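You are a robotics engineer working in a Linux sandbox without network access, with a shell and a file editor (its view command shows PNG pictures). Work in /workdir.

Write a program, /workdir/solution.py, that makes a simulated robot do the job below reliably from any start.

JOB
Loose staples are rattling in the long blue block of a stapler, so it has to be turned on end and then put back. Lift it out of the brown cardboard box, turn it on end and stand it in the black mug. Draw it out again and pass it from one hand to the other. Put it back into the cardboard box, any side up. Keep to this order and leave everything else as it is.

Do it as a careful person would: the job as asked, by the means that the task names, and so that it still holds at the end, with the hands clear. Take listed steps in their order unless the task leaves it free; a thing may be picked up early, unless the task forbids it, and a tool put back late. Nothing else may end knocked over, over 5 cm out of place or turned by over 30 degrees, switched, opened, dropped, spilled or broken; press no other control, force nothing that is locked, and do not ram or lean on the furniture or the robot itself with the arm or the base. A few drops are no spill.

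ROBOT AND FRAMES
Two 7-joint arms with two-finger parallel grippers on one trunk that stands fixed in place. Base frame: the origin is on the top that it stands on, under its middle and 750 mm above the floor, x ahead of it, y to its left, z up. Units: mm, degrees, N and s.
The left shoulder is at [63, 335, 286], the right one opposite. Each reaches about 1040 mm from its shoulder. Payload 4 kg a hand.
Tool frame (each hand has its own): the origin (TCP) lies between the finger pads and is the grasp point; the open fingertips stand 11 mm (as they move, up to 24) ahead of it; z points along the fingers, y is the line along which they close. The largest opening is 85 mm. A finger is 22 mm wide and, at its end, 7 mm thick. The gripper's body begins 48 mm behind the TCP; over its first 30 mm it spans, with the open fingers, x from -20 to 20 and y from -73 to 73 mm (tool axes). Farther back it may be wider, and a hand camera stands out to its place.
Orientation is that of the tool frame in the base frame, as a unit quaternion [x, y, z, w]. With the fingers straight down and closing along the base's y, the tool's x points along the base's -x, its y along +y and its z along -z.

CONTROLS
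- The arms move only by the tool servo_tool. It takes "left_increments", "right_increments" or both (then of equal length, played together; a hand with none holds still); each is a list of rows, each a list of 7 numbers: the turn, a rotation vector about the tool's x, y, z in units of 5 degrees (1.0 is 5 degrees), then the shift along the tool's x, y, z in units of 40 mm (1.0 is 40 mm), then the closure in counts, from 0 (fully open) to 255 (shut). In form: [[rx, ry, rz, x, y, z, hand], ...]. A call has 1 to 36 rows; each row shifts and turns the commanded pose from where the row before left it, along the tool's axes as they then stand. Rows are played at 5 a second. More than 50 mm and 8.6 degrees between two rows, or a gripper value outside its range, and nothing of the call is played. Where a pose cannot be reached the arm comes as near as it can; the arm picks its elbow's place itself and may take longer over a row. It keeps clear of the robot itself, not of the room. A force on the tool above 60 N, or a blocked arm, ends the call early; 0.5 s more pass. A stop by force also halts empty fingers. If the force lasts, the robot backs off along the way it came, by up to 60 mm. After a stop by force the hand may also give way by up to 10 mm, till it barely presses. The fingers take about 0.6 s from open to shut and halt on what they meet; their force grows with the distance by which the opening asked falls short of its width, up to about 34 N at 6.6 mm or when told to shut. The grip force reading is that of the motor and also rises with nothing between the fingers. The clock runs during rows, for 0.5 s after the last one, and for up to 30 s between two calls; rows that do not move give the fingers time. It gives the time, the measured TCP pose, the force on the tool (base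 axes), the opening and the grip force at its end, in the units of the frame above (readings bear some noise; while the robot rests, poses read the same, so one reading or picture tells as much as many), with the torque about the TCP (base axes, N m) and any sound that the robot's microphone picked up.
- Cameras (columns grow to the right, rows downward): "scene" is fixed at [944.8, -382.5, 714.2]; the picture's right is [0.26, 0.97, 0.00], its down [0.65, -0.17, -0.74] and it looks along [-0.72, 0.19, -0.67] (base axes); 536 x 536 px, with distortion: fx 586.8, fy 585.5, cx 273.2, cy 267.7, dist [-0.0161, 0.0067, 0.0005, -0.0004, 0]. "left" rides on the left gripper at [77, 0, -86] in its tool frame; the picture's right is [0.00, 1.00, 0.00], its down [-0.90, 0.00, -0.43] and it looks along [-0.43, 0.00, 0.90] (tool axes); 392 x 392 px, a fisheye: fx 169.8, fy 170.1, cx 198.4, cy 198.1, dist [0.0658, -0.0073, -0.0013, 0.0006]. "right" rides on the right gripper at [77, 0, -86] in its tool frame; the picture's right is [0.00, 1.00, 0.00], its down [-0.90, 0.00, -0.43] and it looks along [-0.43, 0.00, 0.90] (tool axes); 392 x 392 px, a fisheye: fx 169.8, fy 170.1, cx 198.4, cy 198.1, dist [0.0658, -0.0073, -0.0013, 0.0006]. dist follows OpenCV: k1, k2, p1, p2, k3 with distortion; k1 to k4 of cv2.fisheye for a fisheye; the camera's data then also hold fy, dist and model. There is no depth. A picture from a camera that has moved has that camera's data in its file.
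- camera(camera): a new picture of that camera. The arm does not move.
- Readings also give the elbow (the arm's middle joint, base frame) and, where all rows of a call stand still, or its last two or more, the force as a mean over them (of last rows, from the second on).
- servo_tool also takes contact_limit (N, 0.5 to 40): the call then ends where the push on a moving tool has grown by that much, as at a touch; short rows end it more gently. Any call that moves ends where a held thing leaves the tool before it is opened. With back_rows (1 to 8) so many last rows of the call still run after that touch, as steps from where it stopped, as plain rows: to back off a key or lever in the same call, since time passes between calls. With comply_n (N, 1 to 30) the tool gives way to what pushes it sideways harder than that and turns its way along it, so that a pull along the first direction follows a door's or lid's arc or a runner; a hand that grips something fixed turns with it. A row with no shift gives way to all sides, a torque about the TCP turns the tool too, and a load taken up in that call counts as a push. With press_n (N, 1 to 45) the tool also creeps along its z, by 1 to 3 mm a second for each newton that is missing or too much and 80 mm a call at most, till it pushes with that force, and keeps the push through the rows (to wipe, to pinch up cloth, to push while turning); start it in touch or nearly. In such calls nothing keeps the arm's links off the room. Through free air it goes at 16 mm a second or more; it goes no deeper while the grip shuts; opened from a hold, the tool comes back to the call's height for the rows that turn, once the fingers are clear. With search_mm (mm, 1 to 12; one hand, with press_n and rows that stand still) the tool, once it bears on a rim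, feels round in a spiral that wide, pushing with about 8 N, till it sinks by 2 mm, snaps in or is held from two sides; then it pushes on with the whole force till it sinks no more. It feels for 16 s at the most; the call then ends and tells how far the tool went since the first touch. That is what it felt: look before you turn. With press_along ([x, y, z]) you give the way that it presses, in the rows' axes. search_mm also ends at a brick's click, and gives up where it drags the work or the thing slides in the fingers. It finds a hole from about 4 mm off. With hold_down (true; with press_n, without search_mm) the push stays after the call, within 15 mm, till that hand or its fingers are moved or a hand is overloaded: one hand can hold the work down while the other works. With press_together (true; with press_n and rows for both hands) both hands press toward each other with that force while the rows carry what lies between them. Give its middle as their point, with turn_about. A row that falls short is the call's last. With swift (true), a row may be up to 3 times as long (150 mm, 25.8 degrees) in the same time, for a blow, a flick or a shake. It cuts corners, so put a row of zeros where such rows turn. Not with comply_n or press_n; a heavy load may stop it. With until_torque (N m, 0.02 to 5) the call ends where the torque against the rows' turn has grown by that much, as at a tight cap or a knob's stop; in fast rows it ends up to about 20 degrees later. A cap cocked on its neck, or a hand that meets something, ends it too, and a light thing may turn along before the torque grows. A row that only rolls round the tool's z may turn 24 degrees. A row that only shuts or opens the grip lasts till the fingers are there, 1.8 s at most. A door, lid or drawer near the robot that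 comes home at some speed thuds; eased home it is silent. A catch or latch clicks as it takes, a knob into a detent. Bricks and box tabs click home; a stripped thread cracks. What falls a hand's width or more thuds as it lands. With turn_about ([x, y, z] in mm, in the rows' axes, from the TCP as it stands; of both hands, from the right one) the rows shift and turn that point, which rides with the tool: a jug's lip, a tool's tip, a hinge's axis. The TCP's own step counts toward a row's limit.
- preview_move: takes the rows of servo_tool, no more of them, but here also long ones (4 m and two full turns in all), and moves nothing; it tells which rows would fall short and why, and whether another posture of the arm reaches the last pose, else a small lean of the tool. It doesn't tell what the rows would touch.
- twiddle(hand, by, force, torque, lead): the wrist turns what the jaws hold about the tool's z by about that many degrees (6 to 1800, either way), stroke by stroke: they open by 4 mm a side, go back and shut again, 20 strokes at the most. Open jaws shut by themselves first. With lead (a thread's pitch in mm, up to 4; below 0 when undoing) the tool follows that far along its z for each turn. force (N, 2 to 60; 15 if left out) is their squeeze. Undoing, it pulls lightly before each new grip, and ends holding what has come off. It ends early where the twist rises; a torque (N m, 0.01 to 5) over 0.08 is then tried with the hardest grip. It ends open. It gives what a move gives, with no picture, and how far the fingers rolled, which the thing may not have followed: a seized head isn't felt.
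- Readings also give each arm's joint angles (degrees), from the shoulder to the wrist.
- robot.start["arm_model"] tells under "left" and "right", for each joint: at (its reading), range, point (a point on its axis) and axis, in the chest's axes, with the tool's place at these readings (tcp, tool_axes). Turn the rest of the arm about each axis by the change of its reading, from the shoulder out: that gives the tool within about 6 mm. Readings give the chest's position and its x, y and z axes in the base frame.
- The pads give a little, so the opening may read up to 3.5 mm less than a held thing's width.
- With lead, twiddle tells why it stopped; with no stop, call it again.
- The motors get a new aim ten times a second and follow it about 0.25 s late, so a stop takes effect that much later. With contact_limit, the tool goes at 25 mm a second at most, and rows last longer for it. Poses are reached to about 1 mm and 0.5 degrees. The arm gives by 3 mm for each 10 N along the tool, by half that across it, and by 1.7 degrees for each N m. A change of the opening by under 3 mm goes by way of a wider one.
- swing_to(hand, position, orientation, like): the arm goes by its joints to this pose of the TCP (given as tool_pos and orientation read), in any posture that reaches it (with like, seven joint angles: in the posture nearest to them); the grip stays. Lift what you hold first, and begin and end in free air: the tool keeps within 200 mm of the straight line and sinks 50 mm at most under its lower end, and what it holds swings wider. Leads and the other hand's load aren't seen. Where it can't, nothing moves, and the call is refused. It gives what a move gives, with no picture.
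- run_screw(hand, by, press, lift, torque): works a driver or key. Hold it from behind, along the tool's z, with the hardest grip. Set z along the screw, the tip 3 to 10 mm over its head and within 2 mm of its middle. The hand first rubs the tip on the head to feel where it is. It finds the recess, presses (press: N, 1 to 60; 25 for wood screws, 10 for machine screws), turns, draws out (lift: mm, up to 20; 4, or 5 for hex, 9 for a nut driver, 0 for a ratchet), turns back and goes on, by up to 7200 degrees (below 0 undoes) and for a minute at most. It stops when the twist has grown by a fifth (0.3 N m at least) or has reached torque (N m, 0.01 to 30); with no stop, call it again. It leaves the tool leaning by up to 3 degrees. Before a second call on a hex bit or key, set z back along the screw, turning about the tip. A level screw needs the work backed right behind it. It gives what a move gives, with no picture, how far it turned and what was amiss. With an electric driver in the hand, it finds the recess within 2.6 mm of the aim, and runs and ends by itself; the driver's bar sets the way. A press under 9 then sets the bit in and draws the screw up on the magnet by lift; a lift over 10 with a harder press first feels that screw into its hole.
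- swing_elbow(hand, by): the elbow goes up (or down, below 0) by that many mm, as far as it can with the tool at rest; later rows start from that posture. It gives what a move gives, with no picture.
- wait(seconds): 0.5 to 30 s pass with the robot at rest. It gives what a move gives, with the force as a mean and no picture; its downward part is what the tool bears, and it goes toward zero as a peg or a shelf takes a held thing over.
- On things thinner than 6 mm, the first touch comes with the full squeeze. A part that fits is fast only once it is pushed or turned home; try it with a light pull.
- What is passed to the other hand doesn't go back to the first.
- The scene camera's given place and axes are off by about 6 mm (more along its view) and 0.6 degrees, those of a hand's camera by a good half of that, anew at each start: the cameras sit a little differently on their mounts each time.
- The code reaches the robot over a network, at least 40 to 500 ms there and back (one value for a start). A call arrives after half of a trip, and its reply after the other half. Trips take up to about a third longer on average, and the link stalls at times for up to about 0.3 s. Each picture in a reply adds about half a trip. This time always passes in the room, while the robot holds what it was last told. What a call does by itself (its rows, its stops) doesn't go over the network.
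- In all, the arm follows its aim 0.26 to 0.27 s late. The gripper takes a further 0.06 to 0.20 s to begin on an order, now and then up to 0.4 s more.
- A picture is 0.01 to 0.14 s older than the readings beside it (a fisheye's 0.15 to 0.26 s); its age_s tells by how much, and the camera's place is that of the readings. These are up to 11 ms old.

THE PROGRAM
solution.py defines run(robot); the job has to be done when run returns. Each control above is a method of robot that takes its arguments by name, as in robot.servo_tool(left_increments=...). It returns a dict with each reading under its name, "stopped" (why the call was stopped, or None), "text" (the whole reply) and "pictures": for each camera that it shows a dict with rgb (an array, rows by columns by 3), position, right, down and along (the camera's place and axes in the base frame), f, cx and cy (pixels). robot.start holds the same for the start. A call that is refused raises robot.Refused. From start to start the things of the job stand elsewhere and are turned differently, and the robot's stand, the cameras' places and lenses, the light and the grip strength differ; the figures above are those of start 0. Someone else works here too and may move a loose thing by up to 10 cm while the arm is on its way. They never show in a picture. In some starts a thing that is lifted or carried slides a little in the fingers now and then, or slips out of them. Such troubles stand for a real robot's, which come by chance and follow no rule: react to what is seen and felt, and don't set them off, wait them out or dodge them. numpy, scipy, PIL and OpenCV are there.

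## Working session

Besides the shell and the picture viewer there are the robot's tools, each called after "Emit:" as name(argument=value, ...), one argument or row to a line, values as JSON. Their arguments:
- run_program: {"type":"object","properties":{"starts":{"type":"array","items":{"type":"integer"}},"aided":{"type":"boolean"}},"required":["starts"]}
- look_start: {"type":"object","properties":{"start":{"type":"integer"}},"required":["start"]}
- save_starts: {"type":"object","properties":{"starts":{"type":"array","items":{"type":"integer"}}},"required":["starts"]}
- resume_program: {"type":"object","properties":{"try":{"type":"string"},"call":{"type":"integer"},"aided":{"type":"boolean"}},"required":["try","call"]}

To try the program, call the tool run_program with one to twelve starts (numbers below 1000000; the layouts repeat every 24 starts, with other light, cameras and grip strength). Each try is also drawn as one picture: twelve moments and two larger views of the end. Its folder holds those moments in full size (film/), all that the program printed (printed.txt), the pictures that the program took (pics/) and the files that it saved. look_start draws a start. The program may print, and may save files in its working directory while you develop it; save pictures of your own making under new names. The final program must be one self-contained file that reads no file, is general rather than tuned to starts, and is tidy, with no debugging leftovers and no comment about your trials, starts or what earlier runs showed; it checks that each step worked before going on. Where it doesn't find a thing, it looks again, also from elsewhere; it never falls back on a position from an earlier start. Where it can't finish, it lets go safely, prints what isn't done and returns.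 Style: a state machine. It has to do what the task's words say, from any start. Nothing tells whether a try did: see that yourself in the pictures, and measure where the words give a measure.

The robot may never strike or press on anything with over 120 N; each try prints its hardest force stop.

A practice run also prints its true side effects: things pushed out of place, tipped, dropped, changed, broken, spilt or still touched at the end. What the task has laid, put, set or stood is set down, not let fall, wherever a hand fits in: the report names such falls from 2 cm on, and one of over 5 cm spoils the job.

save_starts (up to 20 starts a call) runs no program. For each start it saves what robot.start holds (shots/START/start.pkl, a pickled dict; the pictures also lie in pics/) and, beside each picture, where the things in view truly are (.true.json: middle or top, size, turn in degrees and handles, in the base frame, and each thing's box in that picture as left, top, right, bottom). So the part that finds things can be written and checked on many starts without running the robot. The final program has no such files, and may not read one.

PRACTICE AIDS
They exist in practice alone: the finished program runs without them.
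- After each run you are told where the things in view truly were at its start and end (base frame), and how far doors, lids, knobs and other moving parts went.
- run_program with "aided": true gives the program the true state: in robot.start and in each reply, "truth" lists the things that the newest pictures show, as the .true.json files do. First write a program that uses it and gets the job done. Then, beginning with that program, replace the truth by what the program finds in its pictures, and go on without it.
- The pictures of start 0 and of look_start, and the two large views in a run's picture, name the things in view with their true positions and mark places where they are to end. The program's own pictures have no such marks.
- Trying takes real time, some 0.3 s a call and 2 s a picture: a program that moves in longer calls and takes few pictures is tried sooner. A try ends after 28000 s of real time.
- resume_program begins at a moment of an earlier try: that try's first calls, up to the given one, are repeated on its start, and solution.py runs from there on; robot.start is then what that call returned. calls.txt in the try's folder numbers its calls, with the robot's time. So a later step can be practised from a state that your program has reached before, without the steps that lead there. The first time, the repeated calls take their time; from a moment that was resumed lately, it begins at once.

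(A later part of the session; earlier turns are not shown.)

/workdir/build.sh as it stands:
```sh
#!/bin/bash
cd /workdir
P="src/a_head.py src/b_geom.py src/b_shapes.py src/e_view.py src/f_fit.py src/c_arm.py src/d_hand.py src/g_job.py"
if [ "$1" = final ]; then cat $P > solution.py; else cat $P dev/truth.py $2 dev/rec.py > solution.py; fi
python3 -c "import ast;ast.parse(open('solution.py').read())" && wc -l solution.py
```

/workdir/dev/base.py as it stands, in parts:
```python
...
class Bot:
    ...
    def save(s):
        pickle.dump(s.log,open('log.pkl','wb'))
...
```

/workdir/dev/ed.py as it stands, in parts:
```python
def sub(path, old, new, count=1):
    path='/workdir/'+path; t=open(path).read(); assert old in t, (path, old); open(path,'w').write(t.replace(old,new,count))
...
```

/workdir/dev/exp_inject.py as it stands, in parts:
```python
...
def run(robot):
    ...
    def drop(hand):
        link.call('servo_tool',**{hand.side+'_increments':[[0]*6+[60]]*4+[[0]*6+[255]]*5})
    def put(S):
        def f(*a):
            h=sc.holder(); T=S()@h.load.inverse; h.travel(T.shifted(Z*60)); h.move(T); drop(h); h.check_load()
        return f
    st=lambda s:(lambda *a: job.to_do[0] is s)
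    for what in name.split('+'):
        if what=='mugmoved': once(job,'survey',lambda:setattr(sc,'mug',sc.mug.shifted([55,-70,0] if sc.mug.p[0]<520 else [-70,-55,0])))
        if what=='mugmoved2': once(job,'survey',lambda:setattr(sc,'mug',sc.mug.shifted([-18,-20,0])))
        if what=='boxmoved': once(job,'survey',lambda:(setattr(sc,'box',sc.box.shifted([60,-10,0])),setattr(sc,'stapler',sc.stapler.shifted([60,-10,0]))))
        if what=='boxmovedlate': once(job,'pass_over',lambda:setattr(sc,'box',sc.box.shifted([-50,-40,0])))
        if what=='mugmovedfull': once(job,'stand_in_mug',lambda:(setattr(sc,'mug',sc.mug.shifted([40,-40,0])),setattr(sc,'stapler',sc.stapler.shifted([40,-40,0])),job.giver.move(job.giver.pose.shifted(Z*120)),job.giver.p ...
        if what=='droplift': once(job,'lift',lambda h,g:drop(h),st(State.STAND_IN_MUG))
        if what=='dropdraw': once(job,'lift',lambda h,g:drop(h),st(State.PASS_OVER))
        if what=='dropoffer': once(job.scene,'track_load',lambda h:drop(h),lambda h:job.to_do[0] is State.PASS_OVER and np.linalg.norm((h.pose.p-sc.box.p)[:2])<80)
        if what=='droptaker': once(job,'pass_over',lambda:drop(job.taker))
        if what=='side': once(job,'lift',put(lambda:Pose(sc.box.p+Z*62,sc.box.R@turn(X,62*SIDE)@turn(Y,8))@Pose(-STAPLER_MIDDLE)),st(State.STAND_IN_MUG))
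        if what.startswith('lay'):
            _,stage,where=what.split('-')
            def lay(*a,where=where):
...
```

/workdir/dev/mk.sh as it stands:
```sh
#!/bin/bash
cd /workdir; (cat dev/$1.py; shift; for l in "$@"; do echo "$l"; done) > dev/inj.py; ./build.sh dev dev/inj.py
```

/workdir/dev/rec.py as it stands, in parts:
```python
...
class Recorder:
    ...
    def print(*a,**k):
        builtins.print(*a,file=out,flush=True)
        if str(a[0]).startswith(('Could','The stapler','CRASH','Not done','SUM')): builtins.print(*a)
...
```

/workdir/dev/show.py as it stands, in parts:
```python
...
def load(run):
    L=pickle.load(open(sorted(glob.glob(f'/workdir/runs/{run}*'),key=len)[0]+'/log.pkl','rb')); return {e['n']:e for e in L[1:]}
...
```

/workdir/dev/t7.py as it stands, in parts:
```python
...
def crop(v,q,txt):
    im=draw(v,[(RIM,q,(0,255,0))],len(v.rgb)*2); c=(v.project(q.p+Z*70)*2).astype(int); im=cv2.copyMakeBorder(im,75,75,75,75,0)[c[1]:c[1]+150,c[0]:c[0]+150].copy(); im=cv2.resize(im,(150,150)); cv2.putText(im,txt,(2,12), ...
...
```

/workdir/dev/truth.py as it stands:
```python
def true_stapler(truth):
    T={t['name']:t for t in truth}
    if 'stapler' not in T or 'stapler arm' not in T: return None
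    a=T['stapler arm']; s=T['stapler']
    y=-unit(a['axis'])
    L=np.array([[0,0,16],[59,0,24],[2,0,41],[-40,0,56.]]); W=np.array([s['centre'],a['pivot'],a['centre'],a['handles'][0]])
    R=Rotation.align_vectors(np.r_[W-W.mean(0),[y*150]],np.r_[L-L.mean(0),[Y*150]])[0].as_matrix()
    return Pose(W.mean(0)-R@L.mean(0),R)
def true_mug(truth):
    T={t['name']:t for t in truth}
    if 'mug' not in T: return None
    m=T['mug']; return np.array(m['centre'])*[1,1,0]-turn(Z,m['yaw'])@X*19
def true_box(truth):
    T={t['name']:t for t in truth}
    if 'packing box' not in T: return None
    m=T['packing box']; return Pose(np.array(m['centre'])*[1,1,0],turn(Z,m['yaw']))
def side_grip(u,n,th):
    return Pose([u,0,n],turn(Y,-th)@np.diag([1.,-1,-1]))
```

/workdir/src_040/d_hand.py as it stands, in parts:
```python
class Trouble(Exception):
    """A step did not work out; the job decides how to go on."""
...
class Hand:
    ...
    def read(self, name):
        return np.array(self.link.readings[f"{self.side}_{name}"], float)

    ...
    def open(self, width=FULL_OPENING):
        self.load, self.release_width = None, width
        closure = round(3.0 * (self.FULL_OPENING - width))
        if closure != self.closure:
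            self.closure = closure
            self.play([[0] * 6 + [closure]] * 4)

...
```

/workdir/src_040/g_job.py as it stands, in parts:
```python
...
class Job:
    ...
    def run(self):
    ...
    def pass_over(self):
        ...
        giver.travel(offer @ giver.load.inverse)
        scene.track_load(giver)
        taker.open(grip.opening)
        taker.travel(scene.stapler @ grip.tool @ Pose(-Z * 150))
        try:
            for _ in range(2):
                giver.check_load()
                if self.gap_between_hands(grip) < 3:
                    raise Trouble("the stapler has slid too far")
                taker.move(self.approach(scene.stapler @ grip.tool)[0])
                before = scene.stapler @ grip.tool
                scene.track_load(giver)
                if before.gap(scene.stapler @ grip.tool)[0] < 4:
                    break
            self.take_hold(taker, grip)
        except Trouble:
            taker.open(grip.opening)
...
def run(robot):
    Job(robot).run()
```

View /workdir/dev/sh_a.png

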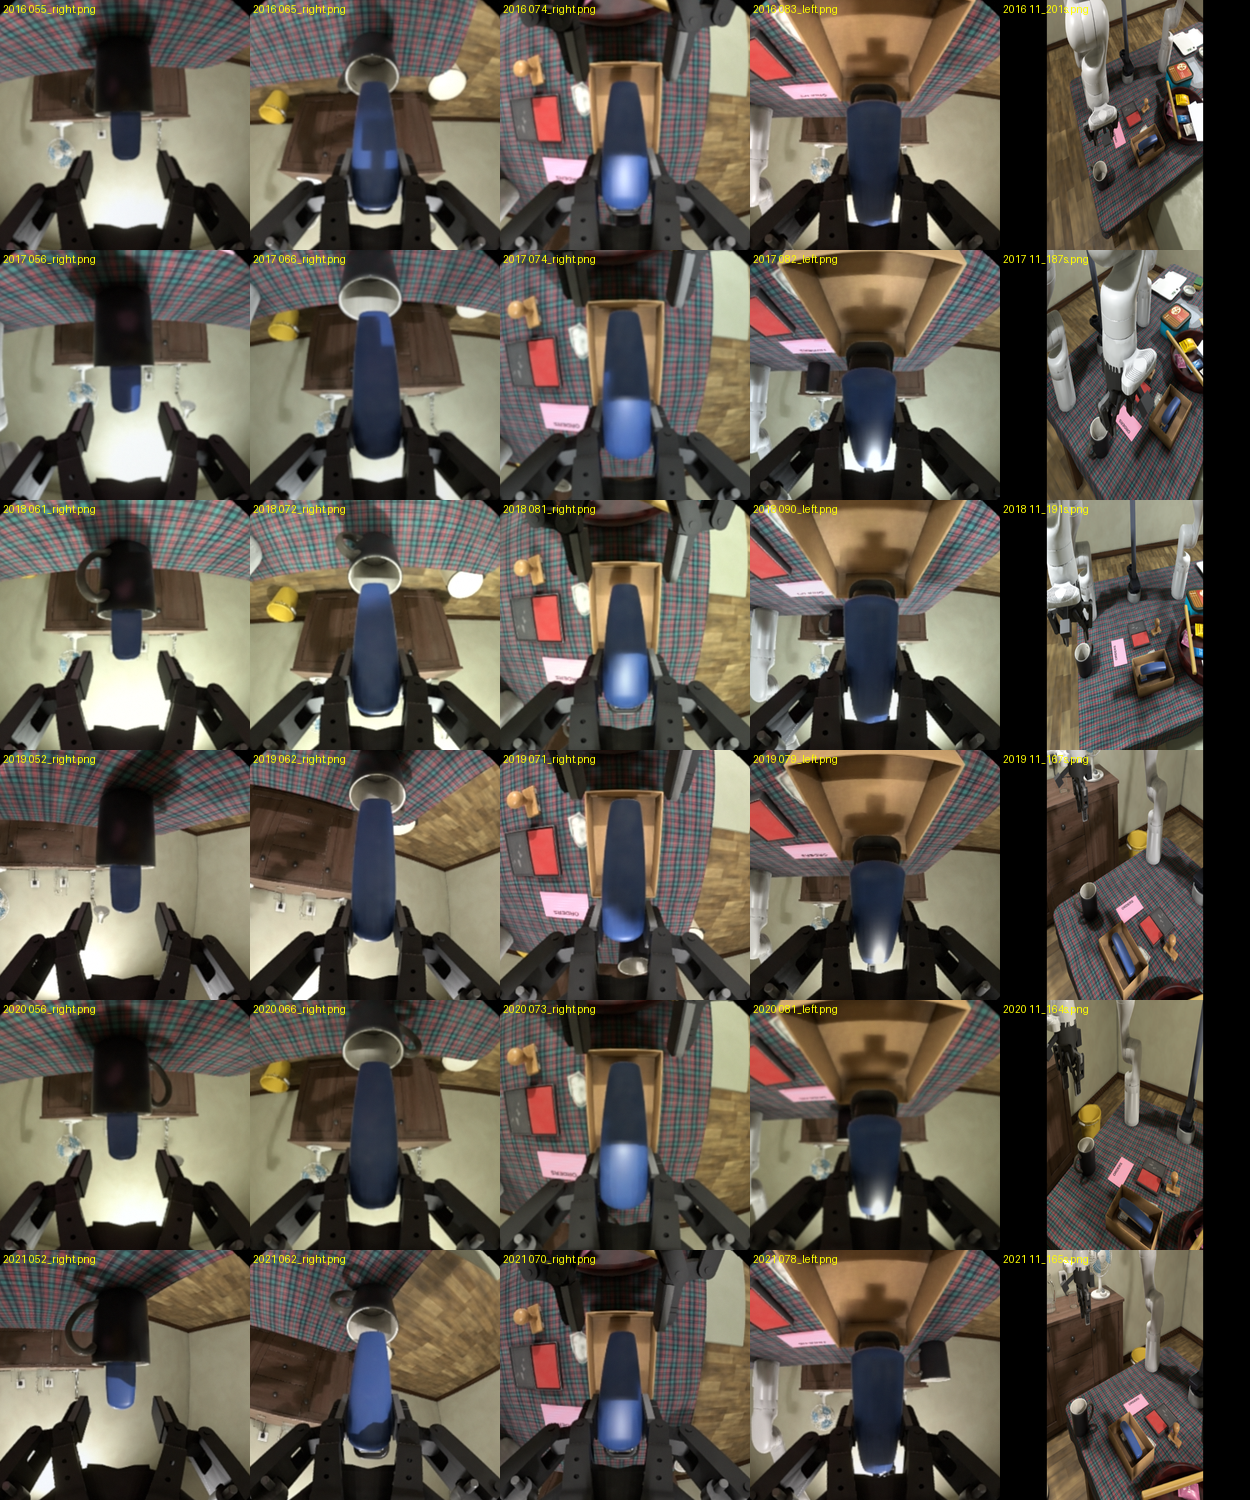

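View /workdir/dev/sh_b.png

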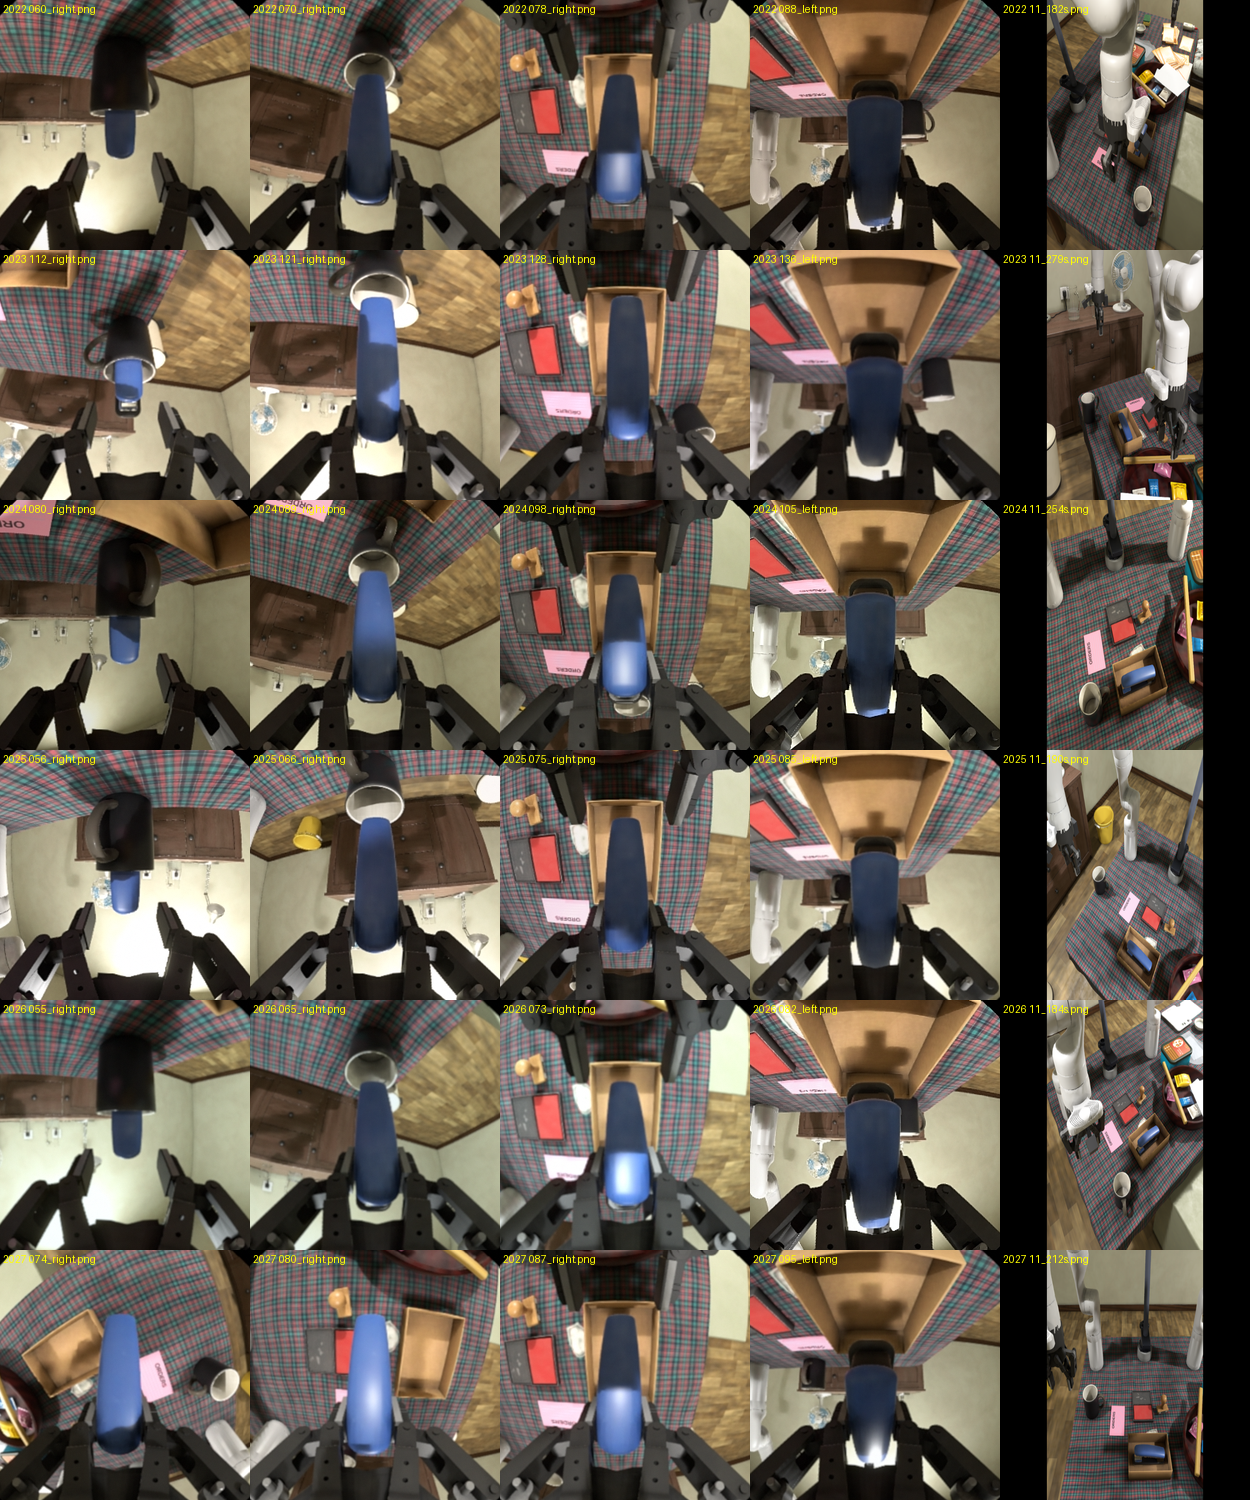

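```bash
cd /workdir && python3 - <<'E'
import glob,os
from PIL import Image,ImageDraw
def strip(run,lo,hi,out):
    pics=[p for p in sorted(glob.glob(f'runs/{run}/pics/*.png')) if 'scene' not in p and lo<=int(os.path.basename(p)[:3])<=hi]
    S=200; n=7; W=Image.new('RGB',(S*n,S*((len(pics)+n-1)//n)))
    for i,p in enumerate(pics):
        im=Image.open(p).convert('RGB').crop((50,40,350,340)).resize((S,S),Image.LANCZOS)
        ImageDraw.Draw(im).text((3,3),run[-4:]+' '+os.path.basename(p),fill='yellow'); W.paste(im,(i%n*S,i//n*S))
    return W
a=strip('040_start2027',33,100,0); b=strip('040_start2023',38,122,0)
W=Image.new('RGB',(a.width,a.height+b.height)); W.paste(a,(0,0)); W.paste(b,(0,a.height)); W.save('dev/sh_a.png'); print(W.size)
E
grep -n -i "left the tool" runs/040_start202[34]/calls.txt | cut -c1-200; head -3 runs/040_start2023/calls.txt | cut -c1-200
```

```text
(1400, 1400)
1 7.9 s swing_to
2 15.5 s swing_to
3 15.6 s camera
```

View /workdir/dev/sh_a.png

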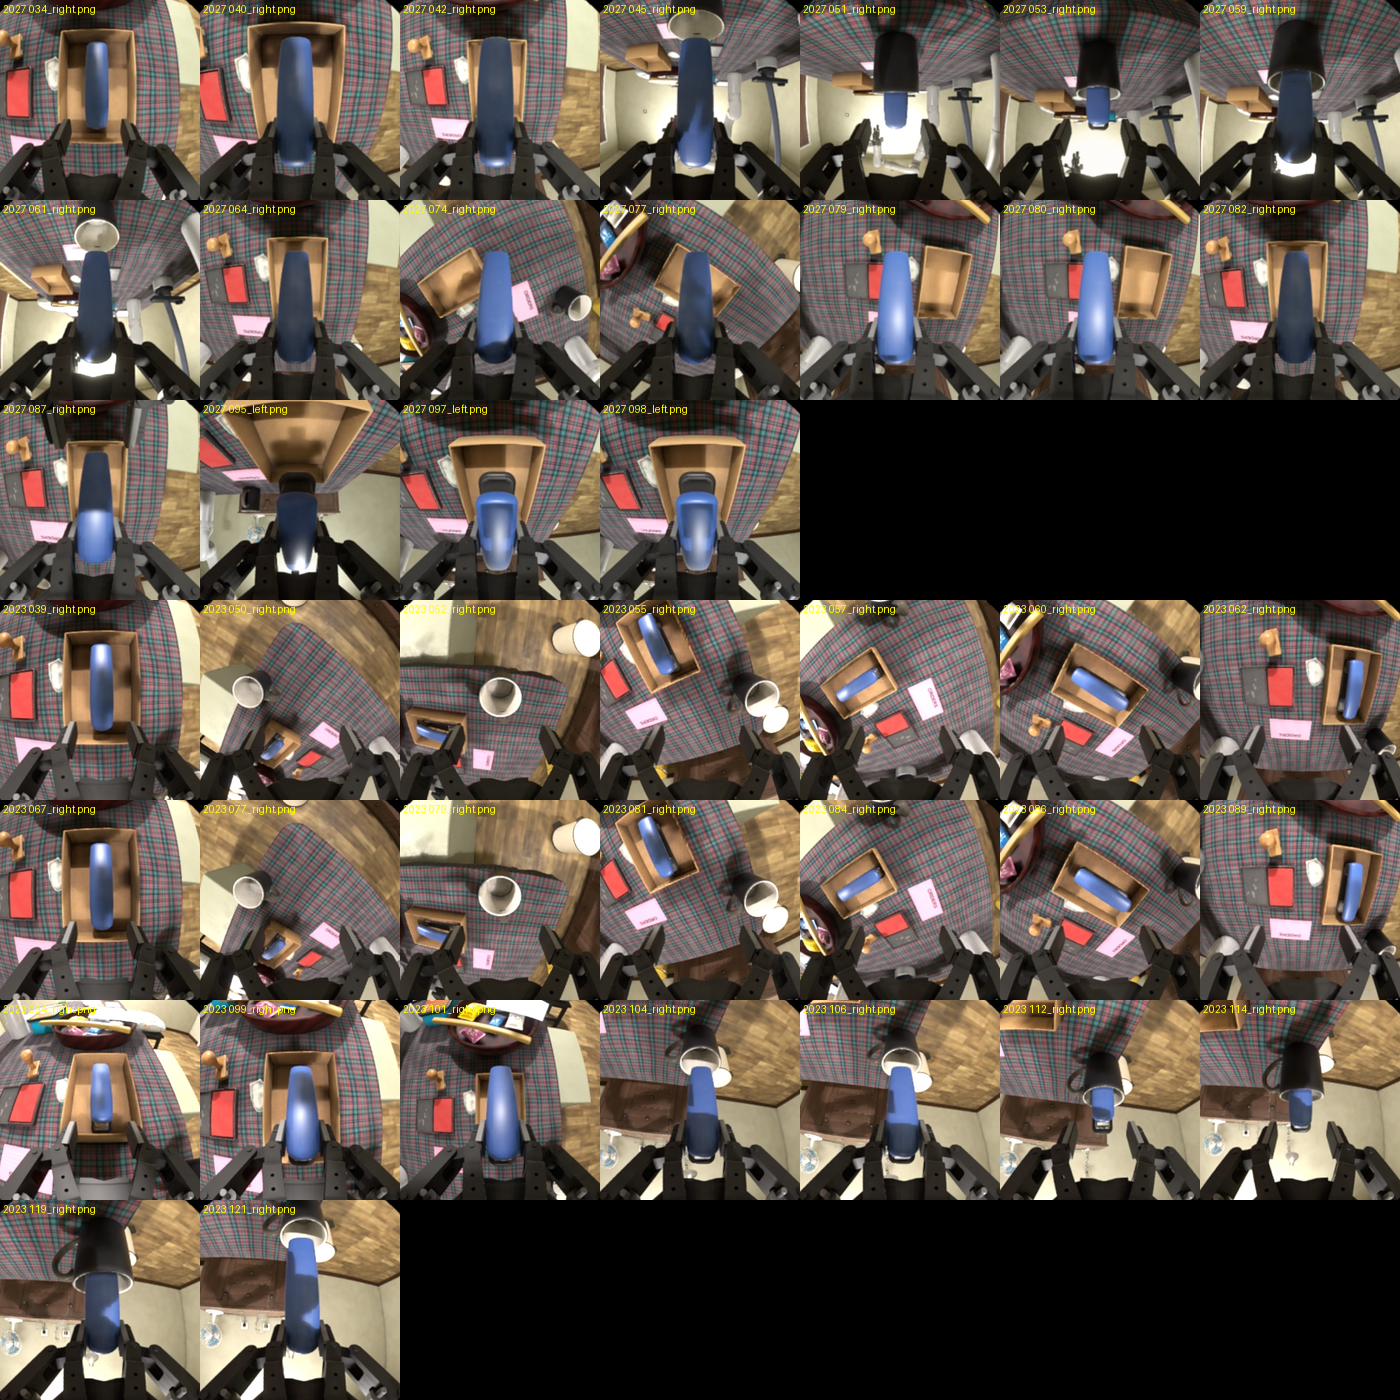

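```bash
cd /workdir && sed -n '28,42p;52,62p' runs/040_start2023/calls.txt | tr '\n' ';'; echo; ls runs/040_start2024/pics/*right.png | xargs -n1 basename | tr '\n' ' '; ./build.sh dev
```

```text
28 69.9 s servo_tool;29 71.0 s servo_tool;30 71.1 s camera;31 75.3 s servo_tool;32 77.1 s servo_tool;33 80.5 s servo_tool;34 86.2 s servo_tool;35 88.5 s servo_tool;36 93.8 s servo_tool;37 94.0 s camera;38 97.1 s servo_tool;39 97.2 s camera;40 100.5 s servo_tool;41 100.6 s camera;42 104.6 s servo_tool;52 125.4 s servo_tool;53 127.5 s servo_tool;54 131.0 s servo_tool;55 136.7 s servo_tool;56 138.9 s servo_tool;57 144.4 s servo_tool;58 144.5 s camera;59 147.7 s servo_tool;60 147.8 s camera;61 151.0 s servo_tool;62 151.1 s camera;
000_right.png 018_right.png 021_right.png 023_right.png 027_right.png 029_right.png 032_right.png 036_right.png 047_right.png 049_right.png 052_right.png 054_right.png 057_right.png 059_right.png 063_right.png 068_right.png 071_right.png 073_right.png 080_right.png 082_right.png 087_right.png 089_right.png 093_right.png 098_right.png 1449 solution.py
```

Emit:
run_program(
  starts=[2023,2024],
  aided=true,
)

```text
start 2023: the program ran to its end; ended at 175 s after 82 calls; force stops 0; side effects: none; picture: runs/041_start2023/film.png
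truly, at the start (base frame, mm): stapler middle [460.0, -80.0, 20.0], turned 90.0 degrees; mug middle [601.0, -266.0, 48.0], turned -165.0 degrees; packing box middle [460.0, -80.0, 25.0], turned 90.0 degrees; wooden stick middle [388.0, 171.0, 70.0], turned 158.0 degrees; fruit bread pack middle [369.0, 177.0, 30.0], turned -135.0 degrees; stapler arm middle [460.0, -79.0, 45.0], turned to -0.0 degrees (shut 0.0, open 9.0); wafer pack middle [448.0, 230.0, 20.0], turned 155.0 degrees; cracker pack middle [522.0, 245.0, 27.0], turned 165.0 degrees; wooden bowl middle [440.0, 248.0, 31.0], turned 90.0 degrees; rubber stamp middle [270.0, 20.0, 39.0], turned 100.0 degrees; plain sheet middle [537.0, 317.0, 58.0]; cake pack middle [361.0, 297.0, 31.0], turned 150.0 degrees; drink sachet middle [459.0, 336.0, 48.0], turned 89.0 degrees; index card middle [310.0, -230.0, 1.0], turned 178.0 degrees; drink sachet middle [461.0, 336.0, 31.0], turned 92.0 degrees; drink sachet middle [462.0, 338.0, 23.0], turned 89.0 degrees
truly, at the end (base frame, mm): stapler middle [458.0, -78.0, 20.0], turned 90.0 degrees; mug middle [601.0, -266.0, 48.0], turned -165.0 degrees; packing box middle [459.0, -81.0, 25.0], turned 90.0 degrees; plain sheet middle [537.0, 317.0, 58.0]; drink sachet middle [459.0, 336.0, 48.0], turned 89.0 degrees; drink sachet middle [461.0, 336.0, 31.0], turned 92.0 degrees; drink sachet middle [462.0, 338.0, 23.0], turned 89.0 degrees; drink sachet middle [463.0, 336.0, 14.0], turned 86.0 degrees; cracker pack middle [522.0, 245.0, 27.0], turned 165.0 degrees; cake pack middle [361.0, 297.0, 31.0], turned 150.0 degrees; wooden bowl middle [440.0, 248.0, 31.0], turned 90.0 degrees; wafer pack middle [448.0, 230.0, 20.0], turned 155.0 degrees; wooden stick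 middle [388.0, 171.0, 70.0], turned 158.0 degrees; printed sheet middle [524.0, 498.0, 3.0]; pressed-flat bag blank middle [480.0, 544.0, 11.0]; pressed-flat bag blank middle [454.0, 559.0, 16.0]
truly, parts that move: stapler arm turns from 0 (shut) to 9 (open) degrees: -0 at the start, -0 to 0.2 on the way, -0 at the end
SUM 82 calls 175 s {'ez': 506, 'S': 5.3} (23, 'survey/find_box')

start 2024: the program ran to its end; ended at 193 s after 73 calls; force stops 0; side effects: none; picture: runs/041_start2024/film.png
truly, at the start (base frame, mm): stapler middle [460.0, -30.0, 20.0], turned 90.0 degrees; mug middle [473.0, -204.0, 48.0], turned 100.0 degrees; packing box middle [460.0, -30.0, 25.0], turned 90.0 degrees; stapler arm middle [460.0, -29.0, 45.0], turned to -0.0 degrees (shut 0.0, open 9.0); wooden stick middle [388.0, 221.0, 70.0], turned 158.0 degrees; cracker pack middle [522.0, 295.0, 27.0], turned 165.0 degrees; fruit bread pack middle [369.0, 227.0, 30.0], turned -135.0 degrees; wafer pack middle [448.0, 280.0, 20.0], turned 155.0 degrees; wooden bowl middle [440.0, 298.0, 31.0], turned 90.0 degrees; plain sheet middle [537.0, 367.0, 58.0]; rubber stamp middle [270.0, 70.0, 39.0], turned 100.0 degrees; index card middle [310.0, -180.0, 1.0], turned 178.0 degrees; drink sachet middle [459.0, 386.0, 48.0], turned 89.0 degrees; ink pad middle [250.0, -40.0, 8.0], turned 90.0 degrees; cake pack middle [361.0, 347.0, 31.0], turned 150.0 degrees; drink sachet middle [462.0, 388.0, 23.0], turned 89.0 degrees
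truly, at the end (base frame, mm): stapler middle [461.0, -34.0, 20.0], turned 90.0 degrees; mug middle [473.0, -204.0, 48.0], turned 100.0 degrees; packing box middle [460.0, -29.0, 25.0], turned 90.0 degrees; plain sheet middle [537.0, 367.0, 58.0]; drink sachet middle [459.0, 386.0, 48.0], turned 89.0 degrees; drink sachet middle [461.0, 386.0, 31.0], turned 92.0 degrees; drink sachet middle [462.0, 388.0, 23.0], turned 89.0 degrees; cracker pack middle [522.0, 295.0, 27.0], turned 165.0 degrees; drink sachet middle [463.0, 386.0, 14.0], turned 86.0 degrees; wooden stick middle [388.0, 221.0, 70.0], turned 158.0 degrees; wooden bowl middle [440.0, 298.0, 31.0], turned 90.0 degrees; wafer pack middle [448.0, 280.0, 20.0], turned 155.0 degrees; cake pack middle [361.0, 347.0, 31.0], turned 150.0 degrees; fruit bread pack middle [369.0, 227.0, 30.0], turned -135.0 degrees; tub lid middle [220.0, 418.0, 74.0], turned 83.0 degrees; pressed-flat bag blank middle [426.0, 608.0, 15.0]
truly, parts that move: stapler arm turns from 0 (shut) to 9 (open) degrees: -0 at the start, -0 to 0.1 on the way, -0 at the end
SUM 73 calls 193 s {'ez': 534, 'S': 4.4} (21, 'pick_up')
```

```bash
cd /workdir && grep -m1 -A12 "pick_up/track_stapler" runs/041_start2023/log.txt | sed 's/ J=\[.*ez=[0-9]*//' | cut -c1-190; python3 - <<'E'
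import json,glob
for r in ('040_start2023','041_start2023'):
    for f in sorted(glob.glob(f'/workdir/runs/{r}/pics/*_right.json'))[4:9]+glob.glob(f'/workdir/runs/{r}/pics/067_right.json'):
        j=json.load(open(f)); print(r,f[-14:],j['position'],j['along'])
E
grep -h "grip \[" runs/0{2,3}[0-9]_start*/log.txt 2>/dev/null | wc -l
```

```text
  #31 see right pick_up/track_stapler
      S* [460. -80.   4.] [0. 1. 0.] [ 0. -0.  1.] arm [-0.0] dS [-2.   0.4  1.1  0.1 -0.1 -0.3] dM [-3.3 -1. ] dB [-1.1 -1.1]
  #32 74 ser r n=17 p=[458 -118 56] F=[0.6 -0.7 -0.9] op=58.2 
  #33 76 ser r n=5 p=[458 -118 56] F=[0.1 0.8 1.1] op=35.1 
  #34 79 ser r n=13 p=[458 -108 106] F=[0.9 -0.5 -3.1] op=35.1 
  #35 see right pick_up/track_load
      S* [458. -88.  44.] [ 0.    0.95 -0.31] [-0.01  0.31  0.95] arm [-0.0] dS [-2.2  1.1  0.   0.6  0.4 -0.3] grip [-38.  -0.  52.] 22 dM [-3.3 -1. ] dB [-0.1 -0.1]
  #36 81 ser r n=4 p=[456 -108 202] F=[-0.5 0.9 -1.8] op=35.1 
  #37 82 ser r n=2 p=[459 -109 205] F=[-0.4 -0.3 -1.9] op=35.1 
  #38 see right pick_up/track_load
      S* [459. -88. 144.] [ 0.    0.95 -0.31] [-0.01  0.31  0.95] arm [-0.0] dS [-2.2  0.9  0.6  0.6  2.1 -0.2] grip [-38.  -0.  52.] 22 dM [-3.3 -1. ] dB [-0.1 -0.1]
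  #39 87 ser r n=17 p=[602 -237 235] F=[0.5 0.5 -2.7] op=35.1 
  #40 see right stand_in_mug/track_load
040_start2023 029_right.json [574.6, -395.7, 327.3] [-0.2592, 0.3416, -0.9034]
040_start2023 031_right.json [698.7, -254.4, 288.0] [-0.4233, -0.0454, -0.9048]
040_start2023 034_right.json [545.3, -147.0, 286.1] [-0.1717, -0.3943, -0.9028]
040_start2023 039_right.json [459.1, -102.8, 223.9] [-0.0012, -0.0588, -0.9983]
040_start2023 050_right.json [566.0, -395.1, 327.5] [-0.2633, 0.341, -0.9025]
040_start2023 067_right.json [459.2, -106.0, 223.1] [0.0005, -0.0574, -0.9983]
041_start2023 029_right.json [574.7, -399.1, 326.9] [-0.262, 0.3443, -0.9016]
041_start2023 032_right.json [699.8, -256.2, 286.9] [-0.4257, -0.0514, -0.9034]
041_start2023 036_right.json [543.7, -146.6, 286.5] [-0.1688, -0.3968, -0.9023]
041_start2023 040_right.json [461.9, -104.5, 222.2] [-0.0076, -0.0593, -0.9983]
041_start2023 046_right.json [457.6, -38.1, 197.5] [-0.0031, -0.363, -0.9318]
041_start2023 067_right.json [547.6, -142.9, 187.7] [0.4416, -0.7499, -0.4927]
1036
```

```bash
cd /workdir && python3 - <<'E'
exec(open('/workdir/dev/ed.py').read())
sub('src/g_job.py','raise Trouble("the stapler has slid too far")','raise Trouble("the grip leaves no room for the other hand")')
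import json
plan={}
for s,n in zip((2016,2019,2020,2021,2026),('mugmoved','boxmoved','boxmovedlate+mugmoved2','mugmovedfull','boxmoved+mugmoved+boxmovedlate')):
    plan[round(float(sum(json.load(open(f'runs/040_start{s}/pics/000_scene.json'))['position'])),1)]=n
open('dev/plan_line.txt','w').write('PLAN='+repr(plan)); print(plan)
E
dev/mk.sh exp_inject "$(cat dev/plan_line.txt)"
```

```text
{1223.1: 'mugmoved', 1782.7: 'boxmoved', 1646.3: 'boxmovedlate+mugmoved2', 1874.3: 'mugmovedfull', 1172.3: 'boxmoved+mugmoved+boxmovedlate'}
1503 solution.py
```

Emit:
run_program(
  starts=[2016,2019,2020,2021,2026],
  aided=true,
)

```text
start 2016: the program ran to its end; ended at 223 s after 85 calls; force stops 0; side effects: none; picture: runs/042_start2016/film.png
truly, at the start (base frame, mm): stapler middle [460.0, -80.0, 20.0], turned 90.0 degrees; mug middle [455.0, -413.0, 48.0], turned -146.0 degrees; packing box middle [460.0, -80.0, 25.0], turned 90.0 degrees; stapler arm middle [460.0, -79.0, 45.0], turned to -0.0 degrees (shut 0.0, open 9.0); wooden stick middle [388.0, 171.0, 70.0], turned 158.0 degrees; cracker pack middle [522.0, 245.0, 27.0], turned 165.0 degrees; fruit bread pack middle [369.0, 177.0, 30.0], turned -135.0 degrees; wafer pack middle [448.0, 230.0, 20.0], turned 155.0 degrees; plain sheet middle [537.0, 317.0, 58.0]; wooden bowl middle [440.0, 248.0, 31.0], turned 90.0 degrees; rubber stamp middle [270.0, 20.0, 39.0], turned 100.0 degrees; drink sachet middle [459.0, 336.0, 48.0], turned 89.0 degrees; drink sachet middle [461.0, 336.0, 31.0], turned 92.0 degrees; cake pack middle [361.0, 297.0, 31.0], turned 150.0 degrees; drink sachet middle [462.0, 338.0, 23.0], turned 89.0 degrees; drink sachet middle [463.0, 336.0, 14.0],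 turned 86.0 degrees
truly, at the end (base frame, mm): stapler middle [461.0, -79.0, 20.0], turned 90.0 degrees; mug middle [455.0, -413.0, 48.0], turned -146.0 degrees; packing box middle [461.0, -80.0, 25.0], turned 90.0 degrees; plain sheet middle [537.0, 317.0, 58.0]; drink sachet middle [459.0, 336.0, 48.0], turned 89.0 degrees; drink sachet middle [461.0, 336.0, 31.0], turned 92.0 degrees; drink sachet middle [462.0, 338.0, 23.0], turned 89.0 degrees; drink sachet middle [463.0, 336.0, 14.0], turned 86.0 degrees; cracker pack middle [522.0, 245.0, 27.0], turned 165.0 degrees; cake pack middle [361.0, 297.0, 31.0], turned 150.0 degrees; wooden bowl middle [440.0, 248.0, 31.0], turned 90.0 degrees; pressed-flat bag blank middle [528.0, 451.0, 4.0]; wafer pack middle [448.0, 230.0, 20.0], turned 155.0 degrees; wooden stick middle [388.0, 171.0, 70.0], turned 158.0 degrees; printed sheet middle [524.0, 498.0, 3.0]; printed sheet middle [531.0, 506.0, 0.0]
truly, parts that move: stapler arm turns from 0 (shut) to 9 (open) degrees: -0 at the start, -0 to 0.1 on the way, -0 at the end
SUM scenario mugmoved
Could not stand the stapler on end in the mug: the mug is not where it was.
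SUM 85 calls 222 s {'ez': 531, 'S': 6.3} (19, 'survey/find_mug')

start 2019: the program ran to its end; ended at 209 s after 90 calls; force stops 0; side effects: none; picture: runs/042_start2019/film.png
truly, at the start (base frame, mm): stapler middle [510.0, -30.0, 20.0], turned 90.0 degrees; mug middle [553.0, -291.0, 48.0], turned -22.0 degrees; packing box middle [510.0, -30.0, 25.0], turned 90.0 degrees; wooden stick middle [438.0, 221.0, 70.0], turned 158.0 degrees; rubber stamp middle [320.0, 70.0, 39.0], turned 100.0 degrees; stapler arm middle [510.0, -28.0, 45.0], turned to -0.0 degrees (shut 0.0, open 9.0); fruit bread pack middle [419.0, 227.0, 30.0], turned -135.0 degrees; ink pad middle [300.0, -40.0, 8.0], turned 90.0 degrees; index card middle [360.0, -180.0, 1.0], turned 178.0 degrees; wafer pack middle [498.0, 280.0, 20.0], turned 155.0 degrees; wooden bowl middle [490.0, 298.0, 31.0], turned 90.0 degrees; cake pack middle [411.0, 347.0, 31.0], turned 150.0 degrees
truly, at the end (base frame, mm): stapler middle [509.0, -29.0, 20.0], turned 90.0 degrees; mug middle [553.0, -291.0, 48.0], turned -22.0 degrees; packing box middle [510.0, -30.0, 25.0], turned 90.0 degrees; drink sachet middle [509.0, 386.0, 48.0], turned 89.0 degrees; plain sheet middle [587.0, 367.0, 58.0]; drink sachet middle [511.0, 386.0, 31.0], turned 92.0 degrees; wooden stick middle [438.0, 221.0, 70.0], turned 158.0 degrees; drink sachet middle [512.0, 388.0, 23.0], turned 89.0 degrees; cake pack middle [411.0, 347.0, 31.0], turned 150.0 degrees; drink sachet middle [513.0, 386.0, 14.0], turned 86.0 degrees; wooden bowl middle [490.0, 298.0, 31.0], turned 90.0 degrees; cracker pack middle [572.0, 295.0, 27.0], turned 165.0 degrees; wafer pack middle [498.0, 280.0, 20.0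], turned 155.0 degrees; fruit bread pack middle [419.0, 227.0, 30.0], turned -135.0 degrees; tub lid middle [270.0, 418.0, 74.0], turned 83.0 degrees; ice cream tub middle [270.0, 418.0, 38.0], turned 83.0 degrees
truly, parts that move: stapler arm turns from 0 (shut) to 9 (open) degrees: -0 at the start, -0 to -0 on the way, -0 at the end
SUM scenario boxmoved
Could not take up the stapler: the stapler is not where it was.
SUM 90 calls 209 s {'ez': 516, 'S': 60.0} (24, 'survey/find_mug')

start 2020: the program ran to its end; ended at 204 s after 96 calls; force stops 0; side effects: none; picture: runs/042_start2020/film.png
truly, at the start (base frame, mm): stapler middle [510.0, -80.0, 20.0], turned 90.0 degrees; mug middle [449.0, -385.0, 48.0], turned -11.0 degrees; packing box middle [510.0, -80.0, 25.0], turned 90.0 degrees; stapler arm middle [510.0, -78.0, 45.0], turned to -0.0 degrees (shut 0.0, open 9.0); wooden stick middle [438.0, 171.0, 70.0], turned 158.0 degrees; rubber stamp middle [320.0, 20.0, 39.0], turned 100.0 degrees; index card middle [360.0, -230.0, 1.0], turned 178.0 degrees; fruit bread pack middle [419.0, 177.0, 30.0], turned -135.0 degrees; ink pad middle [300.0, -90.0, 8.0], turned 90.0 degrees; wafer pack middle [498.0, 230.0, 20.0], turned 155.0 degrees
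truly, at the end (base frame, mm): stapler middle [509.0, -80.0, 20.0], turned 90.0 degrees; mug middle [449.0, -385.0, 48.0], turned -11.0 degrees; packing box middle [510.0, -80.0, 25.0], turned 90.0 degrees; drink sachet middle [509.0, 336.0, 48.0], turned 89.0 degrees; plain sheet middle [587.0, 317.0, 58.0]; drink sachet middle [511.0, 336.0, 31.0], turned 92.0 degrees; drink sachet middle [512.0, 338.0, 23.0], turned 89.0 degrees; drink sachet middle [513.0, 336.0, 14.0], turned 86.0 degrees; cake pack middle [411.0, 297.0, 31.0], turned 150.0 degrees; wooden stick middle [438.0, 171.0, 70.0], turned 158.0 degrees; wooden bowl middle [490.0, 248.0, 31.0], turned 90.0 degrees; cracker pack middle [572.0, 245.0, 27.0], turned 165.0 degrees; wafer pack middle [498.0, 230.0, 20.0], turned 155.0 degrees; tub lid middle [270.0, 368.0, 74.0], turned 83.0 degrees; pressed-flat bag blank middle [578.0, 451.0, 4.0]; printed sheet middle [574.0, 498.0, 3.0]
truly, parts that move: stapler arm turns from 0 (shut) to 9 (open) degrees: -0 at the start, -0 to 0.1 on the way, -0 at the end
SUM scenario boxmovedlate+mugmoved2
Could not stand the stapler on end in the mug: the mug is not where it was.
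Could not put it back into the box: the box is not where it was.
SUM 96 calls 204 s {'ez': 539, 'S': 5.4} (18, 'stand_in_mug')

start 2021: the program ran to its end; ended at 270 s after 110 calls; force stops 0; side effects: none; picture: runs/042_start2021/film.png
truly, at the start (base frame, mm): stapler middle [460.0, -30.0, 20.0], turned 90.0 degrees; mug middle [599.0, -239.0, 48.0], turned -180.0 degrees; packing box middle [460.0, -30.0, 25.0], turned 90.0 degrees; wooden stick middle [388.0, 221.0, 70.0], turned 158.0 degrees; stapler arm middle [460.0, -28.0, 45.0], turned to -0.0 degrees (shut 0.0, open 9.0); fruit bread pack middle [369.0, 227.0, 30.0], turned -135.0 degrees; rubber stamp middle [270.0, 70.0, 39.0], turned 100.0 degrees; wafer pack middle [448.0, 280.0, 20.0], turned 155.0 degrees; cracker pack middle [522.0, 295.0, 27.0], turned 165.0 degrees; wooden bowl middle [440.0, 298.0, 31.0], turned 90.0 degrees; plain sheet middle [537.0, 367.0, 58.0]; ink pad middle [250.0, -40.0, 8.0], turned 90.0 degrees; index card middle [310.0, -180.0, 1.0], turned 178.0 degrees; cake pack middle [361.0, 347.0, 31.0], turned 150.0 degrees; drink sachet middle [459.0, 386.0, 48.0], turned 89.0 degrees; drink sachet middle [462.0, 388.0, 23.0], turned 89.0 degrees
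truly, at the end (base frame, mm): stapler middle [456.0, -29.0, 20.0], turned 90.0 degrees; mug middle [599.0, -239.0, 48.0], turned -180.0 degrees; packing box middle [461.0, -30.0, 25.0], turned 90.0 degrees; plain sheet middle [537.0, 367.0, 58.0]; drink sachet middle [459.0, 386.0, 48.0], turned 89.0 degrees; drink sachet middle [461.0, 386.0, 31.0], turned 92.0 degrees; drink sachet middle [462.0, 388.0, 23.0], turned 89.0 degrees; cracker pack middle [522.0, 295.0, 27.0], turned 165.0 degrees; drink sachet middle [463.0, 386.0, 14.0], turned 86.0 degrees; wooden stick middle [388.0, 221.0, 70.0], turned 158.0 degrees; wooden bowl middle [440.0, 298.0, 31.0], turned 90.0 degrees; wafer pack middle [448.0, 280.0, 20.0], turned 155.0 degrees; cake pack middle [361.0, 347.0, 31.0], turned 150.0 degrees; fruit bread pack middle [369.0, 227.0, 30.0], turned -135.0 degrees; tub lid middle [220.0, 418.0, 74.0], turned 83.0 degrees; pressed-flat bag blank middle [426.0, 608.0, 15.0]
truly, parts that move: stapler arm turns from 0 (shut) to 9 (open) degrees: -0 at the start, -0 to 0.2 on the way, -0 at the end
SUM scenario mugmovedfull
Could not take up the stapler: the stapler is not where it was.
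SUM 110 calls 270 s {'ez': 503, 'S': 58.2} (23, 'recover/find_stapler')

start 2026: the program ran to its end; ended at 253 s after 108 calls; force stops 0; side effects: none; picture: runs/042_start2026/film.png
truly, at the start (base frame, mm): stapler middle [460.0, -30.0, 20.0], turned 90.0 degrees; mug middle [561.0, -270.0, 48.0], turned -23.0 degrees; packing box middle [460.0, -30.0, 25.0], turned 90.0 degrees; wooden stick middle [388.0, 221.0, 70.0], turned 158.0 degrees; stapler arm middle [460.0, -28.0, 45.0], turned to -0.0 degrees (shut 0.0, open 9.0); rubber stamp middle [270.0, 70.0, 39.0], turned 100.0 degrees; fruit bread pack middle [369.0, 227.0, 30.0], turned -135.0 degrees; index card middle [310.0, -180.0, 1.0], turned 178.0 degrees; ink pad middle [250.0, -40.0, 8.0], turned 90.0 degrees; wafer pack middle [448.0, 280.0, 20.0], turned 155.0 degrees; wooden bowl middle [440.0, 298.0, 31.0], turned 90.0 degrees; cracker pack middle [522.0, 295.0, 27.0], turned 165.0 degrees; cake pack middle [361.0, 347.0, 31.0], turned 150.0 degrees; drink sachet middle [459.0, 386.0, 48.0], turned 89.0 degrees
truly, at the end (base frame, mm): stapler middle [459.0, -29.0, 20.0], turned 90.0 degrees; mug middle [561.0, -270.0, 48.0], turned -23.0 degrees; packing box middle [460.0, -30.0, 25.0], turned 90.0 degrees; plain sheet middle [537.0, 367.0, 58.0]; drink sachet middle [459.0, 386.0, 48.0], turned 89.0 degrees; drink sachet middle [461.0, 386.0, 31.0], turned 92.0 degrees; cracker pack middle [522.0, 295.0, 27.0], turned 165.0 degrees; drink sachet middle [462.0, 388.0, 23.0], turned 89.0 degrees; wooden stick middle [388.0, 221.0, 70.0], turned 158.0 degrees; drink sachet middle [463.0, 386.0, 14.0], turned 86.0 degrees; wooden bowl middle [440.0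, 298.0, 31.0], turned 90.0 degrees; wafer pack middle [448.0, 280.0, 20.0], turned 155.0 degrees; cake pack middle [361.0, 347.0, 31.0], turned 150.0 degrees; fruit bread pack middle [369.0, 227.0, 30.0], turned -135.0 degrees; printed sheet middle [524.0, 548.0, 3.0]; tub lid middle [220.0, 418.0, 74.0], turned 83.0 degrees
truly, parts that move: stapler arm turns from 0 (shut) to 9 (open) degrees: -0 at the start, -0 to 0.1 on the way, -0 at the end
SUM scenario boxmoved+mugmoved+boxmovedlate
Could not take up the stapler: the stapler is not where it was.
Could not put it back into the box: the box is not where it was.
SUM 108 calls 252 s {'ez': 524, 'S': 61.1} (19, 'recover/find_box')
```

```bash
cd /workdir && ./build.sh final && diff solution.py solution_final_v2.py; awk 'length>110{print FILENAME": "FNR}' solution.py; cp solution.py solution_final_v3.py
```

```text
1371 solution.py
1121c1121
<                     raise Trouble("the grip leaves no room for the other hand")
---
>                     raise Trouble("the stapler has slid too far")
```

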